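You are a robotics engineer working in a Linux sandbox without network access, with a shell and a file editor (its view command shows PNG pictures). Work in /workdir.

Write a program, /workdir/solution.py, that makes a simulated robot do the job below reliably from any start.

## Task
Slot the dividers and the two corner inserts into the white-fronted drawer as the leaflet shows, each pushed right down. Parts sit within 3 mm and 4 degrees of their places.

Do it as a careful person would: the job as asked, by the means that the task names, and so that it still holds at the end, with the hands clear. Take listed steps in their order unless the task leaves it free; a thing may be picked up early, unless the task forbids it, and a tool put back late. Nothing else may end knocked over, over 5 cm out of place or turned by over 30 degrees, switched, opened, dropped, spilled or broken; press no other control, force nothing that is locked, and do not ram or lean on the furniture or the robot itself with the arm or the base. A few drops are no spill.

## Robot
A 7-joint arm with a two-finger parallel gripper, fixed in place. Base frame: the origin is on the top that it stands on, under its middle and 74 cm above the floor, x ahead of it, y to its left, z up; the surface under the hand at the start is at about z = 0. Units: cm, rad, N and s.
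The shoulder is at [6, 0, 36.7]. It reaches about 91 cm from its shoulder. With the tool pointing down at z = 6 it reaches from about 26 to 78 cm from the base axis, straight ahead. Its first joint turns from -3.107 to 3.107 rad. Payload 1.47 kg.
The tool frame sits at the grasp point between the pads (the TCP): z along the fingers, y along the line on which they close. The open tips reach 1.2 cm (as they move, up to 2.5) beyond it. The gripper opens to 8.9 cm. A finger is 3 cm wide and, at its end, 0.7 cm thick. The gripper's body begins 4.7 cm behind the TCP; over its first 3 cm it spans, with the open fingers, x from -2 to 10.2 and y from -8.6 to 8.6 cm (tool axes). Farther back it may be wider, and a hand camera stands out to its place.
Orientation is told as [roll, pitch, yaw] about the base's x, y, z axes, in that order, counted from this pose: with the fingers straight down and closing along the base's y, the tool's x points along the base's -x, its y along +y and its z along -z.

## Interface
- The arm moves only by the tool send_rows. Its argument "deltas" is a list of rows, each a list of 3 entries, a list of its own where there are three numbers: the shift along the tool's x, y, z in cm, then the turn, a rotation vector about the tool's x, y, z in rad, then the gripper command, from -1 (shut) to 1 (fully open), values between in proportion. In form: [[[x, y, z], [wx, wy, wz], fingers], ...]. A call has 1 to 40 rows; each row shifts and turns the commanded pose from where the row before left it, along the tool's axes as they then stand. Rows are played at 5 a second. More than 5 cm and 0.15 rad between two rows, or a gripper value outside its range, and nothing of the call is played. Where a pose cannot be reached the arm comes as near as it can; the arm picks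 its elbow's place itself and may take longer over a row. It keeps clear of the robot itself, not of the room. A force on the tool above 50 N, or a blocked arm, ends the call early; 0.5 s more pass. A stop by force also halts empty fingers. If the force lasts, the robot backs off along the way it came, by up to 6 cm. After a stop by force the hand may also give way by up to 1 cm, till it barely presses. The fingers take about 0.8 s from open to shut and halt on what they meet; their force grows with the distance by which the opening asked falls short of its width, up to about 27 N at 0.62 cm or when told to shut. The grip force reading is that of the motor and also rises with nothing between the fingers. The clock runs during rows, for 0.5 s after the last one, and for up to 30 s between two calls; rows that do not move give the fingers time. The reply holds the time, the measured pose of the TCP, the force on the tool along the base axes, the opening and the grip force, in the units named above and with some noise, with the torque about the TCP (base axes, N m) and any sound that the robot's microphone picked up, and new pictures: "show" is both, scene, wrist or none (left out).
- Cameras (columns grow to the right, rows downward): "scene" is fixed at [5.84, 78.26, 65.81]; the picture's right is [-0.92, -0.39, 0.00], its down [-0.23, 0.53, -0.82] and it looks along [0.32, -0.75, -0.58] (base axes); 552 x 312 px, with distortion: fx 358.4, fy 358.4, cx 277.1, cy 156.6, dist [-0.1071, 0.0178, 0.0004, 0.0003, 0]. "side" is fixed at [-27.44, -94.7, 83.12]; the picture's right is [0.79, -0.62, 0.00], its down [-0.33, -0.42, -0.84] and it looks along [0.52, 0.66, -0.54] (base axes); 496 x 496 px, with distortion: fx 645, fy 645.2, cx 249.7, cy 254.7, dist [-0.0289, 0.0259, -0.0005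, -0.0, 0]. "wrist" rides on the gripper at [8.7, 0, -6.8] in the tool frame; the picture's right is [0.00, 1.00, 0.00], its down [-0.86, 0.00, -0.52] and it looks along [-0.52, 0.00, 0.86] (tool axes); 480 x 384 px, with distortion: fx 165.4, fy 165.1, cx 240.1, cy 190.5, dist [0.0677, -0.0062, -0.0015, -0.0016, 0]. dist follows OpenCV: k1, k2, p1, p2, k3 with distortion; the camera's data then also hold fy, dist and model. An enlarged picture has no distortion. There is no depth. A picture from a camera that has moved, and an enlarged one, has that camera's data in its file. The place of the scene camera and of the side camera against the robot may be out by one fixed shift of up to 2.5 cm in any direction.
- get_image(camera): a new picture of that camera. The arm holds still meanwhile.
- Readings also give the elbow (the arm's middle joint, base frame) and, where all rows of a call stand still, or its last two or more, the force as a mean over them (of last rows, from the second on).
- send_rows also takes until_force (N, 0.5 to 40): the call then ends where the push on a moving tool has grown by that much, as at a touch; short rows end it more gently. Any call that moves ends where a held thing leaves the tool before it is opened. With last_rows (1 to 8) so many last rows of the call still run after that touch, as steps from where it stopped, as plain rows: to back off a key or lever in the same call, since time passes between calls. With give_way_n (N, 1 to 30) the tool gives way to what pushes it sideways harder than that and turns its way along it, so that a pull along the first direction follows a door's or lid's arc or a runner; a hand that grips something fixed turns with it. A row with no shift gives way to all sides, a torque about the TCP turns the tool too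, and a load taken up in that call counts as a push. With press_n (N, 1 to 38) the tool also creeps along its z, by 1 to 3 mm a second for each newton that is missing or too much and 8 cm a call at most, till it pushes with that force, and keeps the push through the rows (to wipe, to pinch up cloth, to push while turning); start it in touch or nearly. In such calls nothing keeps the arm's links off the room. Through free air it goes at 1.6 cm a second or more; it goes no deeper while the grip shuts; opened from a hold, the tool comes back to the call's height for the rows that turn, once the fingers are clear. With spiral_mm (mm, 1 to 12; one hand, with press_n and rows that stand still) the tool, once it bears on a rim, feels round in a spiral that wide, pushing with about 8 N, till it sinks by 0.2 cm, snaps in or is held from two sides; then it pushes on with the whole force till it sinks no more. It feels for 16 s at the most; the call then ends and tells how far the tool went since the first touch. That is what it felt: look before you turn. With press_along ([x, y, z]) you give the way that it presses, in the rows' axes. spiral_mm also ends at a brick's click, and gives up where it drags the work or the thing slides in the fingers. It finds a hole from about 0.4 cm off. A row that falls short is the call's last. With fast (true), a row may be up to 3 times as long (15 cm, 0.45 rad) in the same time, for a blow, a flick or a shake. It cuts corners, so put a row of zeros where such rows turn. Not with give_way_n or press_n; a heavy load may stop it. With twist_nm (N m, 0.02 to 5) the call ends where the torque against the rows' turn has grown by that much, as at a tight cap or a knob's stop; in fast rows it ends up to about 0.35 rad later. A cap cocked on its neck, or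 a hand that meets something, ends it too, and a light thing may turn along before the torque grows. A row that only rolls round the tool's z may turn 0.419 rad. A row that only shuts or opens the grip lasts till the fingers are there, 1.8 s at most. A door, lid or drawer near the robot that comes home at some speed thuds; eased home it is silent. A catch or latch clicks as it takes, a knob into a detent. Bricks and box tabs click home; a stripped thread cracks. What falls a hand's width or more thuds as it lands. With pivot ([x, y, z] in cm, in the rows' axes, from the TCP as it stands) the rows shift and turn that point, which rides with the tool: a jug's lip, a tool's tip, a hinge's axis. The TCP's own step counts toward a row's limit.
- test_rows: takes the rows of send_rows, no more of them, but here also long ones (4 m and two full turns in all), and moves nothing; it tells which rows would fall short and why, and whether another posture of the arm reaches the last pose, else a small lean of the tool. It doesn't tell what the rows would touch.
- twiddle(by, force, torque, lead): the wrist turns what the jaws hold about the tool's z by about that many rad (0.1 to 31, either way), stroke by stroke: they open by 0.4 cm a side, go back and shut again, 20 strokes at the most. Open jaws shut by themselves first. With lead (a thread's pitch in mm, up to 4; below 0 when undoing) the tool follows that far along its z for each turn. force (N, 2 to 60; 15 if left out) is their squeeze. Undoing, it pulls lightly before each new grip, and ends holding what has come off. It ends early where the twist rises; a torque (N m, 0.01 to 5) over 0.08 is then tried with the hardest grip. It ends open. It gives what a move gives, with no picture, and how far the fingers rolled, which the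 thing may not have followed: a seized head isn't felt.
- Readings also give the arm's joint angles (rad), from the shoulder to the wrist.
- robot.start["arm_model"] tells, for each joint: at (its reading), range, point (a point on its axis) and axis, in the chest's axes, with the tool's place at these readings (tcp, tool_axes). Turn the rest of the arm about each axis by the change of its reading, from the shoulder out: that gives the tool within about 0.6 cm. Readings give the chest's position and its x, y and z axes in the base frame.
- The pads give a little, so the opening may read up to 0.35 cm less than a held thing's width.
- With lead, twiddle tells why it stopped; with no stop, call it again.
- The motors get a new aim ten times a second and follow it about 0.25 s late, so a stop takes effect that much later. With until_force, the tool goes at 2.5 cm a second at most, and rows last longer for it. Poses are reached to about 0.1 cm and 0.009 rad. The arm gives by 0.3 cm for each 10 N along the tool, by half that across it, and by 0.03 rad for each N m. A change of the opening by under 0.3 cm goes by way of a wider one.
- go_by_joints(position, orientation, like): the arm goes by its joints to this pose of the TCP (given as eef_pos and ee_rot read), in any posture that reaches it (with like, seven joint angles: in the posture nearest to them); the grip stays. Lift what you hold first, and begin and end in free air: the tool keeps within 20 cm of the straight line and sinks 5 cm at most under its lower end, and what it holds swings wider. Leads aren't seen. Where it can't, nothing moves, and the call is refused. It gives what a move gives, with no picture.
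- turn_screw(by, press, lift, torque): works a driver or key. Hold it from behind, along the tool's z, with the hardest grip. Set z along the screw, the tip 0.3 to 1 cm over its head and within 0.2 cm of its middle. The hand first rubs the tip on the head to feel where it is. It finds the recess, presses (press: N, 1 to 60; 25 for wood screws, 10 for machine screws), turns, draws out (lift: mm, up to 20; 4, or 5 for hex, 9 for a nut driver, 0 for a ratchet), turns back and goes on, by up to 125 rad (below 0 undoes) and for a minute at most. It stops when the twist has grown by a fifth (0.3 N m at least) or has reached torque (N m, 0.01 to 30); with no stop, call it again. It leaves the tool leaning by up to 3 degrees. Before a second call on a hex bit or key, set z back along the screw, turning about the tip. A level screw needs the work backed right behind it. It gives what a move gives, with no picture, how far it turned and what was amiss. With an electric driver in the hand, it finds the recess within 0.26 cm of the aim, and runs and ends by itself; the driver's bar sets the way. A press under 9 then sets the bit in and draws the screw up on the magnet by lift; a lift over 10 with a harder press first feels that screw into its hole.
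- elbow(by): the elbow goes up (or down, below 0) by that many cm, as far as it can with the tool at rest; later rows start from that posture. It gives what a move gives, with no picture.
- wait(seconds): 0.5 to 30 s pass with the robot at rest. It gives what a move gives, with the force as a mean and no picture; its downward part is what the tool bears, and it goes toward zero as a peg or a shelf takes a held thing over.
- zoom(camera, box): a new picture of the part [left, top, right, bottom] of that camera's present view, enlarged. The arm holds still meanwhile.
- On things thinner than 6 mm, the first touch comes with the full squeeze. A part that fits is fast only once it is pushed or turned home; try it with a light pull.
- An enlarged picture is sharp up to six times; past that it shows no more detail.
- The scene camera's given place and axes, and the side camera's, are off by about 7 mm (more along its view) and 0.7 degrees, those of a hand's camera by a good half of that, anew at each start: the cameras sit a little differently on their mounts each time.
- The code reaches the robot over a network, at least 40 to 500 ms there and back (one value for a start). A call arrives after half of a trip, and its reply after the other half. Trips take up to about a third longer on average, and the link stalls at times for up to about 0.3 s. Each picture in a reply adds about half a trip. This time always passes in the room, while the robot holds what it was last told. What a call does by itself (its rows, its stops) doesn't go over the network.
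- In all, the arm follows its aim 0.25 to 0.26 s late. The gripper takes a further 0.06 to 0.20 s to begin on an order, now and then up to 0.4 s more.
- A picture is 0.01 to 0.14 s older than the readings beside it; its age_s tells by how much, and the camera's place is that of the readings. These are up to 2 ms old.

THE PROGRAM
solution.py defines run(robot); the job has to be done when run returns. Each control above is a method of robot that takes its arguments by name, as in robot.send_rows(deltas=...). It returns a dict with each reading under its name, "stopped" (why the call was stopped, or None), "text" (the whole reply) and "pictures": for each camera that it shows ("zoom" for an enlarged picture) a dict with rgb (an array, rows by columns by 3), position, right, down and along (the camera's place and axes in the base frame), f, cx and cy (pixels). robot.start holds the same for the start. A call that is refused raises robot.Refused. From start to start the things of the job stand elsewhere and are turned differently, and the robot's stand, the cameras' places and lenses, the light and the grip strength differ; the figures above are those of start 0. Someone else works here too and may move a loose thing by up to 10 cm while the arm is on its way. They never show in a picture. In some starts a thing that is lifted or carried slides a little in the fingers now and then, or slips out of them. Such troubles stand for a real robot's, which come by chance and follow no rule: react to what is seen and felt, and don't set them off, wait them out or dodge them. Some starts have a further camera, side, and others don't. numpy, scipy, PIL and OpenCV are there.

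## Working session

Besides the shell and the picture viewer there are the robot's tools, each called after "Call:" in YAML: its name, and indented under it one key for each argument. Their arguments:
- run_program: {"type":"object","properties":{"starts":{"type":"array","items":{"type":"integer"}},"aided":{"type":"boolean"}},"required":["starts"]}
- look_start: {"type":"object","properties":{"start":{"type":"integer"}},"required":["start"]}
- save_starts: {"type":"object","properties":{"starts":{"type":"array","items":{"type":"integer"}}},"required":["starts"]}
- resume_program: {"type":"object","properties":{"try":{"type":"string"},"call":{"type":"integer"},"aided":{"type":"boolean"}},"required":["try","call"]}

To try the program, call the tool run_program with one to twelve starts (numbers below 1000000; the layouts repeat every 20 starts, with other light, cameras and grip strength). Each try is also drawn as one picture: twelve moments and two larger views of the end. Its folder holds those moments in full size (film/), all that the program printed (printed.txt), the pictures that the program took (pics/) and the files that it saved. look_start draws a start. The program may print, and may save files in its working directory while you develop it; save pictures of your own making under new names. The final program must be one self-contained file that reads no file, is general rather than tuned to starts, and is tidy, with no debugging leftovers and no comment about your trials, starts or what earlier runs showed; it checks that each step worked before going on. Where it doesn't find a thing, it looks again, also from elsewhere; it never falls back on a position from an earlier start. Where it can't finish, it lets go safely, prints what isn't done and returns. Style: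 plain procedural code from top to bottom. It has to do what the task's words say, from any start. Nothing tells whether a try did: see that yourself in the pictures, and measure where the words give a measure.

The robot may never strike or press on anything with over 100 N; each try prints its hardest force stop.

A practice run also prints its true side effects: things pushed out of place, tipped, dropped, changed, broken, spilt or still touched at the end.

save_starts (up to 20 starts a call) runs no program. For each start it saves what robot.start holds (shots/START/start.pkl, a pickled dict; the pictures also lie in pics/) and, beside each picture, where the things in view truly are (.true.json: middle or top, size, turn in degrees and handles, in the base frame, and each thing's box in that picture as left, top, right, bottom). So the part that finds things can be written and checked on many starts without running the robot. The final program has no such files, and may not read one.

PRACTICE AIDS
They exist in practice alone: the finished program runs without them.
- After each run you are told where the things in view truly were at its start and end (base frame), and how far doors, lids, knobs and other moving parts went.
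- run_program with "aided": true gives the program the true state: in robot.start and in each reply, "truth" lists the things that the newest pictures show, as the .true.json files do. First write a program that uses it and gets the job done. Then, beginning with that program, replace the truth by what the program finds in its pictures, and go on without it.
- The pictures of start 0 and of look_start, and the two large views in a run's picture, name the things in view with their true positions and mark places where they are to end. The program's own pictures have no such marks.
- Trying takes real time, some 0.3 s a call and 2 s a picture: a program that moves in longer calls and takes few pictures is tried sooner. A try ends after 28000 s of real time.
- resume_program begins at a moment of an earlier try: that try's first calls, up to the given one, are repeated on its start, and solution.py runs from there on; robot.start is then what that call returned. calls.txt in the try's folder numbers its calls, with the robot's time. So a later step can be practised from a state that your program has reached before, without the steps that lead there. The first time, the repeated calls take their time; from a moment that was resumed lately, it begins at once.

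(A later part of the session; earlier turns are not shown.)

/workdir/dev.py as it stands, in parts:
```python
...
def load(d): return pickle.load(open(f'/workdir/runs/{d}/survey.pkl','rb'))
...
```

```bash
cd /workdir && tail -22 runs/016_start32/log.txt | cut -c1-200; grep -h -o '"name": "\(washing tray\|crew t-shirt\)"[^}]*}' -r shots/*/ runs/016_start32 2>/dev/null | sort | uniq -c | head; python3 - <<'E'
import pickle
L=pickle.load(open('/workdir/runs/016_start32/log.pkl','rb'))
s=set()
for r in L:
    t=r.get('truth')
    if t:
        for x in (t['things'] if isinstance(t,dict) else t):
            if x['name'] not in s: s.add(x['name']);print(x)
E
```

```text
         ~~~~^^^^^^^^^^^^
  File "solution.py", line 1439, in run
    fit_part(job, part)
    ~~~~~~~~^^^^^^^^^^^
  File "solution.py", line 1410, in fit_part
    if pick_up(job, part, option, views):
       ~~~~~~~^^^^^^^^^^^^^^^^^^^^^^^^^^
  File "solution.py", line 1236, in pick_up
    return haul(job, part, option, [raised(job["aim"], path[1][2, 3] - job["aim"][2, 3]), *path[1:-1]])
  File "solution.py", line 1243, in haul
    arrived = move(job, ahead, rest=3)
  File "solution.py", line 735, in move
    reply = job["reply"] = job["robot"].send_rows(deltas=rows, **options)
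                           ~~~~~~~~~~~~~~~~~~~~~~^^^^^^^^^^^^^^^^^^^^^^^^
  File "solution.py", line 1489, in call
    if name=='send_rows' and DROPS: r=s.drop(kw)
                                      ~~~~~~^^^^
  File "solution.py", line 1506, in drop
    s.n=getattr(s,'n',0)+1
        ~~~~~~~~~~~~~~~~^~
TypeError: unsupported operand type(s) for +: 'function' and 'int'

      1 "name": "crew t-shirt", "centre": [23.0, 56.7, 4.6], "corners": [[10.2, 60.9, 0.9], [16.4, 48.2, 6.5], [35.1, 51.9, 1.8], [30.1, 70.0, 0.8]], "top_z": 15.2, "box": [107, 75, 177, 113]}
      1 "name": "crew t-shirt", "centre": [23.0, 56.7, 4.6], "corners": [[10.2, 60.9, 0.9], [16.4, 48.2, 6.5], [35.1, 51.9, 1.8], [30.1, 70.0, 0.8]], "top_z": 15.2, "box": [323, -4, 501, 180]}
      1 "name": "crew t-shirt", "centre": [23.0, 56.7, 4.6], "corners": [[10.2, 60.9, 0.9], [16.4, 48.2, 6.5], [35.1, 51.9, 1.8], [30.1, 70.0, 0.8]], "top_z": 15.2, "box": [69, 189, 149, 215]}
      1 "name": "crew t-shirt", "centre": [23.0, 61.7, 4.6], "corners": [[10.2, 65.9, 0.9], [16.4, 53.2, 6.5], [35.1, 56.9, 1.8], [30.1, 75.0, 0.8]], "top_z": 15.2, "box": [335, -20, 502, 125]}
      1 "name": "crew t-shirt", "centre": [23.0, 61.7, 4.6], "corners": [[10.2, 65.9, 0.9], [16.4, 53.2, 6.5], [35.1, 56.9, 1.8], [30.1, 75.0, 0.8]], "top_z": 15.2, "box": [75, 49, 146, 85]}
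      1 "name": "crew t-shirt", "centre": [23.0, 61.7, 4.6], "corners": [[10.2, 65.9, 0.9], [16.4, 53.2, 6.5], [35.1, 56.9, 1.8], [30.1, 75.0, 0.8]], "top_z": 15.2, "box": [9, 491, 83, 509]}
      1 "name": "crew t-shirt", "centre": [50.9, 65.3, 4.6], "corners": [[38.8, 70.1, 1.8], [43.9, 52.0, 0.8], [63.7, 61.1, 0.9], [57.5, 73.8, 6.5]], "top_z": 15.2, "box": [-5, 419, 15, 473]}
      1 "name": "crew t-shirt", "centre": [50.9, 65.3, 4.6], "corners": [[38.8, 70.1, 1.8], [43.9, 52.0, 0.8], [63.7, 61.1, 0.9], [57.5, 73.8, 6.5]], "top_z": 15.2, "box": [131, -2, 199, 56]}
      1 "name": "crew t-shirt", "centre": [50.9, 65.3, 4.6], "corners": [[38.8, 70.1, 1.8], [43.9, 52.0, 0.8], [63.7, 61.1, 0.9], [57.5, 73.8, 6.5]], "top_z": 15.2, "box": [308, 123, 441, 248]}
      1 "name": "washing tray", "centre": [37.0, 58.5, 2.5], "size": [30.0, 58.0, 5.0], "yaw": -90.0, "tilt": 0, "foot_top_z": [0.0, 5.0], "box": [280, -20, 502, 278]}
{'name': 'lengthwise divider', 'centre': [33.5, 19.8, 3.7], 'size': [24.9, 0.6, 5.5], 'yaw': 0.0, 'tilt': 0, 'foot_top_z': [0.9, 6.4]}
{'name': 'long cross divider', 'centre': [33.5, -25.8, 3.7], 'size': [30.9, 0.6, 5.5], 'yaw': 0.0, 'tilt': 0, 'foot_top_z': [0.9, 6.4]}
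{'name': 'medium cross divider', 'centre': [26.7, -31.0, 3.7], 'size': [16.8, 0.6, 5.5], 'yaw': 0.0, 'tilt': 0, 'foot_top_z': [0.9, 6.4]}
{'name': 'short cross divider', 'centre': [44.0, -31.0, 3.7], 'size': [9.3, 0.6, 5.5], 'yaw': 0.0, 'tilt': 0, 'foot_top_z': [0.9, 6.4]}
{'name': 'corner insert', 'centre': [36.2, 38.6, 4.0], 'size': [6.8, 5.4, 6.2], 'yaw': -167.0, 'tilt': 0, 'foot_top_z': [0.9, 7.1]}
{'name': 'maple drawer box', 'centre': [33.5, -3.0, 5.0], 'size': [35.0, 28.3, 8.2], 'yaw': -90.0, 'tilt': 0, 'foot_top_z': [0.9, 9.1]}
{'name': 'drawer job board', 'centre': [33.5, -3.0, 1.0], 'size': [88.0, 34.0, 1.9], 'yaw': -90.0, 'tilt': 0, 'foot_top_z': [0.0, 1.9]}
{'name': 'drawer leaflet', 'centre': [62.4, -4.3, 13.3], 'size': [42.0, 19.3, 26.5], 'yaw': -89.0, 'tilt': 0, 'foot_top_z': [0.0, 26.5]}
{'name': 'washing tray', 'centre': [37.0, 58.5, 2.5], 'size': [30.0, 58.0, 5.0], 'yaw': -90.0, 'tilt': 0, 'foot_top_z': [0.0, 5.0]}
{'name': 'crew t-shirt', 'centre': [23.0, 56.7, 4.6], 'corners': [[10.2, 60.9, 0.9], [16.4, 48.2, 6.5], [35.1, 51.9, 1.8], [30.1, 70.0, 0.8]], 'top_z': 15.2}
```

```bash
cd /workdir && ls && wc -l src/*.py devlog.py && cat devlog.py && cat mk.sh s1.sh
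```

```text
V3.pkl
aided1.py
aided2.py
aided3.py
cal.pkl
col.pkl
col2.pkl
col3.pkl
common.py
d011.pkl
dev.py
devlog.py
drv1.py
drv2.py
fitlib.py
ik.py
ik2.py
ik3.py
kin.py
mk.sh
mont.py
o1.txt
o2.txt
old
pics
q1.py
q2.py
runs
s1.sh
sc.pkl
shots
solution.py
src
start0
t1.py
t10.py
t11.py
t12.py
t13.py
t14.py
t15.py
t16.py
t17.py
t18.py
t19.py
t2.py
t20.py
t21.py
t22.py
t23.py
t24.py
t25.py
t26.py
t27.py
t3.py
t4.py
t5.py
t6.py
t7.py
t8.py
t9.py
tl.py
v
x3.npy
  294 src/a_geo.py
  127 src/b_see.py
  164 src/c_find.py
  238 src/d_arm.py
  195 src/e_world.py
  183 src/f_plan.py
  245 src/g_job.py
   71 devlog.py
 1517 total


# ---- development only
import pickle as _pk, traceback as _tb
LOG=[];_F=[];_S=[]
DROPS=0.0
KIND={'lengthwise divider':'lengthwise','long cross divider':'long','medium cross divider':'medium','short cross divider':'short','corner insert':'cup'}
def note(*a,case=None):
    if case:
        job,part,T=case
        LOG.append(dict(call='case',time=job['reply']['time'],T=T,index=[p is part for p in job['parts']].index(True),drawer=job['drawer'],board=job['board'],maple=job['maple'],mount=job['mount'],parts=[{k:v for k,v in p.items() if k!='shape'} for p in job['parts']]))
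    if not _F: _F.append(open('log.txt','w'))
    np.set_printoptions(precision=2,suppress=True,linewidth=200)
    print(*a,file=_F[0],flush=True);LOG.append(dict(call='note',text=' '.join(str(x) for x in a)))
def _things():
    t=_S[0].truth or [];return t['things'] if isinstance(t,dict) else t
def terr(job,part,T):
    k='cup' if part['shape']['cup'] else part['kind']
    e=Rotation.from_matrix(T[:3,:3]).as_euler('ZYX',degrees=True).round()
    s='at %s ypr %s'%(T[:3,3].round(1),e.astype(int))
    c=[x for x in _things() if KIND.get(x['name'])==k]
    if not c: return s
    x=min(c,key=lambda x:np.linalg.norm(np.array(x['centre'])-T[:3,3]))
    return s+' err %s true yaw %g tilt %g'%((T[:3,3]-x['centre']).round(2),x['yaw'],x['tilt'])
def verdict(job):
    bad=[]
    th=_things()
    if not th or 'drawer' not in job: return
    for kind,x,y,yaw in LEAFLET:
        k='cup' if kind in('teal','white') else kind
        T=job['drawer']@pose([x,y,FLOOR+SHAPES[kind]['half'][2]],yaw*Z)
        c=[t for t in th if KIND.get(t['name'])==k]
        t=min(c,key=lambda t:np.linalg.norm(np.array(t['centre'])-T[:3,3])) if c else None
        if t is None or np.linalg.norm(np.array(t['centre'])-T[:3,3])>0.3 or t['tilt']>3: bad.append((kind,None if t is None else ((np.array(t['centre'])-T[:3,3]).round(2),t['tilt'])))
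    note('VERDICT',bad or 'ok',job['reply']['time'])
class Spy:
    def __init__(s,robot):
        s.r=robot;s.start=robot.start;s.Refused=robot.Refused;s.last=robot.start;s.truth=robot.start.get('truth');_S.append(s)
        s.rng=np.random.default_rng(int(np.asarray(list(robot.start['pictures'].values())[0]['rgb']).sum()))
    def __getattr__(s,name):
        def call(**kw):
            r=None
            if name=='send_rows' and DROPS: r=s.drop(kw)
            if r is None: r=getattr(s.r,name)(**kw)
            if 'eef_pos' in r: s.last=r
            if r.get('truth'): s.truth=r['truth']
            q={k:v for k,v in r.items() if k not in('pictures','text','truth')};q['call']=name;q['args']={k:v for k,v in kw.items() if k!='deltas'}
            if r.get('pictures'):
                q={**{k:v for k,v in s.last.items() if k not in('pictures','text','truth')},**q};q['truth']=r.get('truth')
                q['pictures']={k:dict(p,rgb=cv2.imencode('.png',p['rgb'])[1]) for k,p in r['pictures'].items()}
            LOG.append(q)
            short=[r[k] for k in r if k.startswith('out of reach')];heard=[l for l in r['text'].split('\n') if 'heard' in l]
            if 'eef_pos' in r and (short or heard or (r['stopped'] and "row's line" not in r['stopped'])):
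                note('     !',name,r['time'],r['eef_pos'],'F',r['force'],'op',r['opening'],(r['stopped'] or '')[:70],short,heard)
            return r
        return call
    def drop(s,kw):
        rows=kw['deltas']
        if 'until_force' in kw or len(rows)<9 or any(x[2]!=-1 for x in rows) or not 0.3<s.last['opening']<7: return None
        s.n=getattr(s,'n',0)+1
        if s.rng.random()>DROPS or getattr(s,'cool',0)>s.n: return None
        s.cool=s.n+4
        k=int(s.rng.integers(0,len(rows)-5));g=min(1,(s.last['opening']+0.9)/4.43-1)
        note('     DROP at row',k,'of',len(rows))
        r=s.r.send_rows(deltas=rows[:k]+[[a,b,g] for a,b,_ in rows[k:k+3]]+[[[0,0,0],[0,0,0],g]]*3+[[[0,0,0],[0,0,0],-1]]*5)
        return dict(r,stopped='the held thing left the tool; the commanded pose is now the measured one')
_run=run
def run(robot):
    try: _run(Spy(robot))
    except Exception: note(_tb.format_exc());print('CRASH')
    finally: _pk.dump(LOG,open('log.pkl','wb'))
#!/bin/bash
# usage: mk.sh [drop probability]
cd /workdir; cat src/*.py devlog.py | sed "s/^DROPS=0.0/DROPS=${1:-0.0}/" > solution.py; python3 -c "import solution" && wc -l solution.py
#!/bin/bash
# summary of notable events: s1.sh RUN
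for d in runs/$1_start*; do echo "== ${d#runs/}"; grep -E "LOST|EMPTY|BLOCKED|STUCK|MOVED|search|VERDICT|DROP|Error|! (send|go_)" $d/log.txt | sed 's/stopped in row//; s/the commanded pose is now.*\[\] //' | cut -c1-${2:-170} | awk '!s[substr($0,1,12)]++ || s[substr($0,1,12)]<='${3:-3}; done
```

```bash
cd /workdir && cat src/a_geo.py src/b_see.py
```

```text
"""Fit the dividers and the corner inserts into the white-fronted drawer.

All things are found with the hand camera, by fitting models of the kit to its
pictures. Lengths are in cm. A pose is a 4 x 4 matrix. The drawer's frame has
its origin under the middle of the inside, on the board that it stands on, with
x away from the white front and z up.
"""
from functools import lru_cache
from itertools import islice

import cv2
import numpy as np
from scipy.ndimage import gaussian_filter1d, map_coordinates
from scipy.optimize import least_squares
from scipy.spatial.transform import Rotation

PI = np.pi
X, Y, Z = np.eye(3)

# The widest opening of the fingers, and heights at which the empty hand and a carried part clear all on the board.
OPEN, ALOFT, CARRY_HEIGHT = 8.9, 16.0, 10.8

# The drawer, and about how high the top of its board is.
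BOARD_TOP = 0.9
INNER_X, INNER_Y, WALL, RIM, FLOOR = 12.0, 15.0, 1.3, 7.0, 0.8
FRONT_X, FRONT_Y, FRONT_TOP = -15.0, 17.5, 8.2
PITCH_X, PITCH_Y, GROOVE, GROOVE_DEPTH = 6.0, 7.5, 0.68, 0.6

# The parts. A divider's x runs along it, away from the end that goes into the wall.
THICK, HEIGHT = 0.6, 5.5
CUP = np.array([6.8, 5.4, 6.2])
DIVIDERS = {  # length, places of the notches, edge that they open to, colour
    "lengthwise": (24.9, (-6.0, 0.0, 6.0), 1, "orange"),
    "long": (30.9, (-7.5, 0.0, 7.5), -1, "walnut"),
    "medium": (16.8, (-0.45, 7.05), -1, "walnut"),
    "short": (9.3, (3.3,), -1, "walnut"),
}

# Where along each divider the fingers have room once it is in the drawer.
HANDLES = {"lengthwise": 0.0, "long": 2.3, "medium": 1.9, "short": -0.5}

# Colours against that of the maple drawer: mean and spread of brightness, red less green, green less blue (logs).
COLOURS = {
    "orange": ((-0.50, 0.225, 0.16), (0.33, 0.055, 0.06)),
    "walnut": ((-0.88, 0.13, -0.045), (0.28, 0.038, 0.04)),
    "white": ((-0.10, -0.10, -0.19), (0.40, 0.055, 0.05)),
    "teal": ((-0.80, -0.50, -0.25), (0.45, 0.18, 0.07)),
    "board": ((-0.45, 0.068, -0.03), (0.25, 0.032, 0.032)),
    "maple": ((-0.10, 0.01, 0.01), (0.28, 0.05, 0.05)),
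    "other": ((-0.70, 0.00, -0.05), (1.00, 0.30, 0.30)),
}

# The leaflet's steps in their order: part, x and y of its middle, turn of its x.
LEAFLET = [
    ("lengthwise", 0.0, -7.5, 0.0),
    ("lengthwise", 0.0, 0.0, 0.0),
    ("lengthwise", 0.0, 7.5, 0.0),
    ("long", 6.0, 0.0, PI / 2),
    ("medium", 0.0, 7.05, -PI / 2),
    ("medium", -6.0, -7.05, PI / 2),
    ("short", -6.0, 10.8, -PI / 2),
    ("short", 0.0, -10.8, PI / 2),
    ("teal", 9.15, -11.4, PI / 2),
    ("white", 9.15, 11.4, -PI / 2),
]


# ---------------------------------------------------------------- poses

def pose(place=(0, 0, 0), turn=(0, 0, 0)):
    """Pose from a place and a rotation vector. Stacks of them give a stack."""
    place, turn = np.broadcast_arrays(np.asarray(place, float), np.asarray(turn, float))
    T = np.zeros(place.shape[:-1] + (4, 4))
    T[..., :3, :3] = Rotation.from_rotvec(turn.copy()).as_matrix()
    T[..., :3, 3] = place
    T[..., 3, 3] = 1
    return T


def frame(place, axes):
    """Pose from a place and three axes that may be rounded."""
    u, _, vt = np.linalg.svd(np.array(axes, float).T)
    T = pose(place)
    T[:3, :3] = u @ vt
    return T


def inv(T):
    return np.linalg.inv(T)


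def carry(T, points):
    """Points given in the frame T, as seen from the frame that T is given in."""
    return np.asarray(points, float) @ np.swapaxes(T[..., :3, :3], -1, -2) + (
        T[:3, 3] if T.ndim == 2 else T[:, None, :3, 3])


def turn_of(T):
    return Rotation.from_matrix(T[:3, :3]).as_rotvec()


def unit(v):
    return v / (np.linalg.norm(v, axis=-1, keepdims=True) + 1e-12)


def raised(T, height):
    return pose(height * Z) @ T


def turned(T, turn):
    """The pose T turned where it is, by a rotation vector in the base frame."""
    return pose(T[:3, 3], turn) @ pose(-T[:3, 3]) @ T


def tilt_of(T):
    """The angle between a frame's z and the vertical."""
    return np.arccos(np.clip(T[..., 2, 2], -1, 1))


def slant_of(tool):
    """The angle between the fingers and straight down."""
    return PI - tilt_of(tool)


def yaw_of(T):
    return np.arctan2(T[1, 0], T[0, 0])


def hand_pose(place, yaw=0.0, pitch=0.0, roll=0.0):
    """Fingers down, camera toward yaw. At a pitch of 0.54 the camera looks straight down."""
    yaw, pitch, roll = (np.multiply.outer(angle, axis) for angle, axis in ((yaw, Z), (pitch, Y), (roll, X)))
    return pose(place, yaw) @ pose(turn=PI * X) @ pose(turn=pitch) @ pose(turn=roll)


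def backed(tool, distance):
    """The tool's pose drawn back along its fingers."""
    return tool @ pose(-distance * Z)


# ---------------------------------------------------------------- shapes

def edge(start, end, face=0 * Z, flank=0 * Z, bright=0 * Z):
    """An edge with, where they are known, the normals of its two faces and the way to its brighter side."""
    return np.array([start, end, face, flank, bright], float)


def sample_edges(edges, step=0.6):
    samples = []
    for a, b, *ways in edges:
        n = max(2, int(np.linalg.norm(b - a) / step))
        samples += [(a + (b - a) * (k + 0.5) / n, unit(b - a), *ways) for k in range(n)]
    return dict(zip(("points", "along", "face", "flank", "bright"), np.array(samples).transpose(1, 0, 2)))


def box(corner, other):
    return np.minimum(corner, other), np.maximum(corner, other)


def fill_boxes(boxes, step):
    """Points spread evenly through boxes."""
    points = []
    for lo, hi in np.array(boxes, float):
        counts = np.maximum(np.rint((hi - lo) / step), 1).astype(int)
        points += [lo + (hi - lo) * (np.array(cell) + 0.5) / counts for cell in np.ndindex(*counts)]
    return np.array(points)


def cover_boxes(boxes, step):
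    """Points spread over the faces of boxes."""
    points = []
    for lo, hi in boxes:
        lines = [np.linspace(a, b, 2 + int((b - a) / step)) for a, b in zip(lo, hi)]
        grid = np.stack(np.meshgrid(*lines), -1).reshape(-1, 3)
        points.append(grid[((grid == lo) | (grid == hi)).any(1)])
    return np.vstack(points)


def drawer_shape():
    a, b = INNER_X, INNER_Y
    edges = [edge([x, -16.5, FRONT_TOP], [x, 16.5, FRONT_TOP]) for x in (FRONT_X, -a - WALL)]
    edges.append(edge([a + WALL, -b, RIM], [a + WALL, b, RIM]))
    boxes = [box([FRONT_X, -FRONT_Y, 0], [-a - WALL, FRONT_Y, FRONT_TOP]), box([-a, -b, 0], [a, b, FLOOR])]
    for s in (-1, 1):
        edges.append(edge([-a, s * (b + WALL), RIM], [a, s * (b + WALL), RIM], bright=-s * Y))
        for out, run, half, span, pitch in ((s * X, Y, a, b, PITCH_Y), (s * Y, X, b, a, PITCH_X)):
            stops = [-span - WALL, -pitch, 0, pitch, span + WALL]
            outer = (half + WALL) * out + RIM * Z
            boxes.append(box((half + GROOVE_DEPTH) * out + stops[0] * run, outer + stops[-1] * run))
            for u0, u1 in zip(stops, stops[1:]):
                boxes.append(box(half * out + (u0 + GROOVE / 2) * run, outer + (u1 - GROOVE / 2) * run))
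                edges.append(edge(half * out + (max(u0, -span) + 0.8) * run + RIM * Z,
                                  half * out + (min(u1, span) - 0.8) * run + RIM * Z))
            for u in stops[1:-1]:
                for e in (-1, 1):
                    foot = half * out + (u + e * GROOVE / 2) * run
                    edges.append(edge(foot + 1.6 * Z, foot + 6.0 * Z, bright=e * run))
    return dict(sample_edges(edges), boxes=np.array(boxes), colour="maple", cup=False)


def divider_shape(length, notches, side, colour):
    a, t, h, c, n = length / 2, THICK / 2, HEIGHT / 2, 0.3, GROOVE / 2
    outline = [(a - c, h), (a, h - c), (a, c - h), (a - c, -h), (c - a, -h), (-a, c - h), (-a, h - c), (c - a, h)]
    for u in notches:
        outline += [(u - n - 0.18, h), (u - n, h - 0.4), (u - n, 0), (u + n, 0), (u + n, h - 0.4), (u + n + 0.18, h)]
    edges = []
    for (u0, v0), (u1, v1) in zip(outline, outline[1:] + outline[:1]):
        edges.append(edge([u0, -t, side * v0], [u0, t, side * v0]))
        if np.hypot(u1 - u0, v1 - v0) > 0.75 or v0 == v1 == 0:
            out = np.array([v0 - v1, 0, side * (u1 - u0)])
            edges += [edge([u0, y, side * v0], [u1, y, side * v1], y * Y, out) for y in (-t, t)]
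    stops = [-a - n, *notches, a + n]
    boxes = [box([-a, -t, 0], [a, t, -side * h])]
    boxes += [box([u0 + n, -t, 0], [u1 - n, t, side * h]) for u0, u1 in zip(stops, stops[1:])]
    return dict(sample_edges(edges, 0.5), boxes=np.array(boxes), body=fill_boxes(boxes, 1.6),
                half=np.array([a, t, h]), colour=colour, cup=False)


def cup_shape(colour):
    """An insert: a cup with round corners that is narrower at its foot."""
    a, b, h = CUP / 2
    wall, taper = 0.25, 0.27
    edges, boxes = [], [box([0.4 - a, 0.4 - b, -h], [a - 0.4, b - 0.4, wall - h])]
    for out, run, half, span in ((X, Y, a, b), (-X, Y, a, b), (Y, X, b, a), (-Y, X, b, a)):
        for inset, z, flank, bright in ((0, h, out, 0 * Z), (wall, h, -out, out), (taper, -h, out, 0 * Z)):
            middle, reach = (half - inset) * out + z * Z, (span - inset - 0.55) * run
            edges.append(edge(middle - reach, middle + reach, z * Z, flank, bright))
        beside = np.cross(Z, out)
        corner = (half - 0.13) * out + (span - 0.13) * beside
        edges.append(edge(corner + h * Z, corner - taper * (out + beside) - h * Z, out, beside))
        for inset, z in ((0.1, h), (0.3, -h)):
            reach = (span - inset - 0.3) * run
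            boxes.append(box((half - inset) * out - reach, (half - inset - 0.15) * out + reach + z * Z))
    return dict(sample_edges(edges, 0.4), boxes=np.array(boxes), body=fill_boxes(boxes, 2.2),
                half=CUP / 2, colour=colour, cup=True)


SHAPES = {name: divider_shape(*sizes) for name, sizes in DIVIDERS.items()}
SHAPES.update(drawer=drawer_shape(), teal=cup_shape("teal"), white=cup_shape("white"))


def tip_reach(opening):
    """How far the fingertips stand beyond the TCP."""
    return np.sqrt(5.5 ** 2 - (opening / 2 - 0.9) ** 2) - 3.0


def hand_boxes(opening):
    """The wrist, the gripper, its camera and its fingers as boxes in the tool's frame."""
    y, z = opening / 2, tip_reach(opening)
    boxes = [([-4.2, -5.8, -30.0], [4.2, 5.8, -9.0]), ([-2.2, -5.4, -9.0], [2.2, 5.4, -4.7]),
             ([6.9, -1.6, -10.5], [11.8, 1.6, -6.2])]
    for lo, hi in (([-1.55, y, z - 4.0], [1.55, y + 0.72, z]), ([-0.95, y, z - 4.0], [0.95, y + 1.3, z - 1.1]),
                   ([-1.6, y, z - 5.0], [1.6, y + 1.8, z - 3.9]), ([-1.6, y, z - 8.0], [1.6, y + 4.1, z - 5.0])):
        boxes += [(lo, hi), ([lo[0], -hi[1], lo[2]], [hi[0], -lo[1], hi[2]])]
    return np.array(boxes, float)


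@lru_cache
def hand_points(opening):
    boxes = hand_boxes(opening)
    return np.vstack([cover_boxes(boxes[:1], 2.0), cover_boxes(boxes[1:3], 1.0), cover_boxes(boxes[3:], 0.75)])


def clearance(points, bodies, far=1.0):
    """About how far each point is from the bodies (pose, boxes), up to far. It is below 0 inside them."""
    flat = points.reshape(-1, 3)
    gap, (x, y, z) = np.full(len(flat), far), flat.T.copy()
    for T, boxes in bodies:
        lo, hi = boxes[:, 0].min(0), boxes[:, 1].max(0)
        middle, reach = carry(T, (lo + hi) / 2), np.abs(T[:3, :3]) @ ((hi - lo) / 2 + far)
        near = np.flatnonzero((z < middle[2] + reach[2]) & (abs(y - middle[1]) < reach[1]) & (abs(x - middle[0]) < reach[0]))
        if len(near):
            local = carry(inv(T), flat[near]).T.copy()
            gaps = [np.maximum(lo[:, None] - local, local - hi[:, None]).max(0) for lo, hi in boxes]
            gap[near] = np.minimum(gap[near], np.min(gaps, 0))
    return gap.reshape(points.shape[:-1])


def ray_entry(eye, rays, T, boxes, shrink=0.0):
    """At what multiple of each ray it first enters one of the boxes of a body at T (inf if never)."""
    start = carry(inv(T), eye)
    rays = rays @ T[:3, :3]
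    rays = np.where(np.abs(rays) < 1e-9, 1e-9, rays)

    def span(lo, hi, some):
        t0, t1 = (lo + shrink - start) / some, (hi - shrink - start) / some
        return np.minimum(t0, t1).max(1), np.maximum(t0, t1).min(1)

    near, far = span(boxes[:, 0].min(0), boxes[:, 1].max(0), rays)
    index = np.flatnonzero((near < far) & (far > 0))
    first = np.full(len(rays), np.inf)
    for lo, hi in boxes:
        near, far = span(lo, hi, rays[index])
        first[index] = np.where((near < far) & (near > 0), np.minimum(first[index], near), first[index])
    return first


# ---------------------------------------------------------------- pictures

def tool_of(reply):
    turn = Rotation.from_euler("xyz", reply["ee_rot"]).as_rotvec()
    return pose(reply["eef_pos"], turn) @ pose(turn=PI * Y)


def make_view(picture, reply, mount):
    """A hand camera picture with its geometry. mount corrects the camera's given pose."""
    given = frame(picture["position"], [picture["right"], picture["down"], picture["along"]])
    image = np.asarray(picture["rgb"], np.float32)
    return dict(image=image[:len(image) // 2 * 2, :len(image[0]) // 2 * 2], given=given, camera=given @ mount,
                tool=tool_of(reply), opening=reply["opening"],
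                f=np.array([picture["f"], picture.get("fy", picture["f"])]),
                centre=np.array([picture["cx"], picture["cy"]]), dist=picture.get("dist", np.zeros(5)))


def project(view, points, camera=None):
    """Pixels and depths of points in the base frame."""
    camera = view["camera"] if camera is None else camera
    q = (points - camera[:3, 3]) @ camera[:3, :3]
    depth = np.maximum(q[..., 2], 1e-3)
    x, y = q[..., 0] / depth, q[..., 1] / depth
    k1, k2, p1, p2, _ = view["dist"]
    r2 = np.minimum(x * x + y * y, 5)
    gain = 1 + k1 * r2 + k2 * r2 * r2
    flat = np.stack([x * gain + 2 * p1 * x * y + p2 * (r2 + 2 * x * x),
                     y * gain + p1 * (r2 + 2 * y * y) + 2 * p2 * x * y], -1)
    return flat * view["f"] + view["centre"], depth


def in_sight(view, points, bodies):
    """Which points are hidden neither by the bodies (pose, boxes) nor by the hand."""
    eye = view["camera"][:3, 3]
    seen = ray_entry(eye, points - eye, view["tool"], hand_boxes(view["opening"]), -0.1) > 1
    for T, boxes in bodies:
        seen &= ray_entry(eye, points - eye, T, boxes, 0.04) > 1
    return seen


def shows(view, shape, T, stride=1):
    """Which of a shape's edge points face this camera. A cup's round edges show only as outlines."""
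    rays = (view["camera"][:3, 3] - T[..., :3, 3])[..., None, :] @ T[..., :3, :3] - shape["points"][::stride]
    face, flank = ((rays * shape[key][::stride]).sum(-1) >= 0 for key in ("face", "flank"))
    return face != flank if shape["cup"] else face | flank


def find_edges(view, shape, T, bodies, reach):
    """Look for the shape's edges up to reach pixels from where the pose T puts them.

    Gives the numbers of the edge points in sight, the pixels found for them, the
    edges' normals in the picture and their strengths (0 where there is none).
    """
    points = carry(T, shape["points"])
    pixels, depth = project(view, points)
    along = project(view, points + 0.01 * shape["along"] @ T[:3, :3].T)[0] - pixels
    height, width = view["image"].shape[:2]
    usable = (depth > 1) & np.all((pixels > reach + 3) & (pixels < np.array([width, height]) - reach - 4), 1)
    usable &= np.linalg.norm(along, axis=1) * depth / view["f"][0] > 0.003
    index = np.flatnonzero(usable & shows(view, shape, T))
    index = index[in_sight(view, points[index], bodies + [(T, shape["boxes"])])]
    pixels, along = pixels[index], unit(along[index])
    normal = along[:, ::-1] * [-1, 1]
    toward = project(view, points[index] + 0.01 * shape["bright"][index] @ T[:3, :3].T)[0] - pixels
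    sign = np.sign((toward * normal).sum(1))[:, None]
    steps = np.arange(-reach - 1, reach + 1.01, 0.25)
    spots = (pixels[:, None, None] + steps[:, None] * normal[:, None, None]
             + np.array([-1, 0, 1])[:, None, None] * along[:, None, None])
    profile = np.stack([map_coordinates(view["image"][..., c], [spots[..., 1], spots[..., 0]], order=1).mean(1)
                        for c in range(3)], -1)
    slope = 4 * gaussian_filter1d(profile, 2.5, axis=1, order=1)[:, 3:-3]
    slope /= 20 + profile.mean((1, 2), keepdims=True)
    steps = steps[3:-3]
    size = np.sqrt((slope ** 2).mean(2))
    size = np.where(sign * slope.sum(2) < 0, 0, size)
    peak = (size[:, 1:-1] >= size[:, :-2]) & (size[:, 1:-1] > size[:, 2:])
    k = 1 + np.argmax(peak * size[:, 1:-1] / (1 + (steps[1:-1] / reach) ** 2), 1)
    a, b, c = (size[np.arange(len(k)), k + d] for d in (-1, 0, 1))
    offset = steps[k] + 0.125 * (a - c) / np.minimum(a - 2 * b + c, -1e-9)
    return index, pixels + offset[:, None] * normal, normal, b * peak.any(1)


def fit_pose(views, shape, T, slack, bodies, reaches, mount_slack=None):
    """Move a shape from the pose T till its edges lie on those in the views.

    slack tells how far it may shift and turn along its own axes. With
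    mount_slack the camera's mount is fitted too. Gives the pose and the share
    of the edges in sight that were matched.
    """
    slack = np.concatenate([slack, np.zeros(6) if mount_slack is None else mount_slack])
    free = slack > 0
    start, cameras, x, share = T, [view["camera"] for view in views], np.zeros(12), 0.0

    def unpack(values):
        x[free] = values
        return start @ pose(x[:3], x[3:6]), pose(x[6:9], x[9:])

    def misses(values):
        body, mount = unpack(values)
        points = carry(body, shape["points"])
        return np.concatenate([((project(view, points[index], camera @ mount)[0] - pixels) * normal).sum(1) * weight
                               for view, camera, (index, pixels, normal, weight) in zip(views, cameras, found)]
                              + [0.3 * values / slack[free]])

    for reach in reaches:
        found = [find_edges(view, shape, T, bodies, reach) for view in views]
        found = [(index, pixels, normal, np.clip(size / 0.04 - 0.25, 0, 1)) for index, pixels, normal, size in found]
        result = least_squares(misses, x[free], loss="cauchy", f_scale=0.2 * reach, x_scale=slack[free], max_nfev=25)
        T, mount = unpack(result.x)
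        for view, camera in zip(views, cameras):
            view["camera"] = camera @ mount
        weights = np.concatenate([weight for _, _, _, weight in found])
        share = np.sum((np.abs(result.fun[:len(weights)]) < 0.7 * weights) & (weights > 0.2)) / (len(weights) + 10)
    return T, share


def depth_map(view, T, boxes, shrink=0.0):
    """The depth of a body at every second pixel of a view (inf where it isn't seen)."""
    height, width = view["image"].shape[:2]
    if "rays" not in view:
        pixels = np.stack(np.meshgrid(np.arange(0.5, width, 2), np.arange(0.5, height, 2)), -1).reshape(-1, 1, 2)
        flat = cv2.undistortPoints((pixels - view["centre"]) / view["f"], np.eye(3), np.array(view["dist"], float))
        view["rays"] = np.insert(flat[:, 0], 2, 1, axis=1)
    camera = view["camera"]
    return ray_entry(camera[:3, 3], view["rays"] @ camera[:3, :3].T, T, boxes, shrink).reshape(height // 2, width // 2)
```

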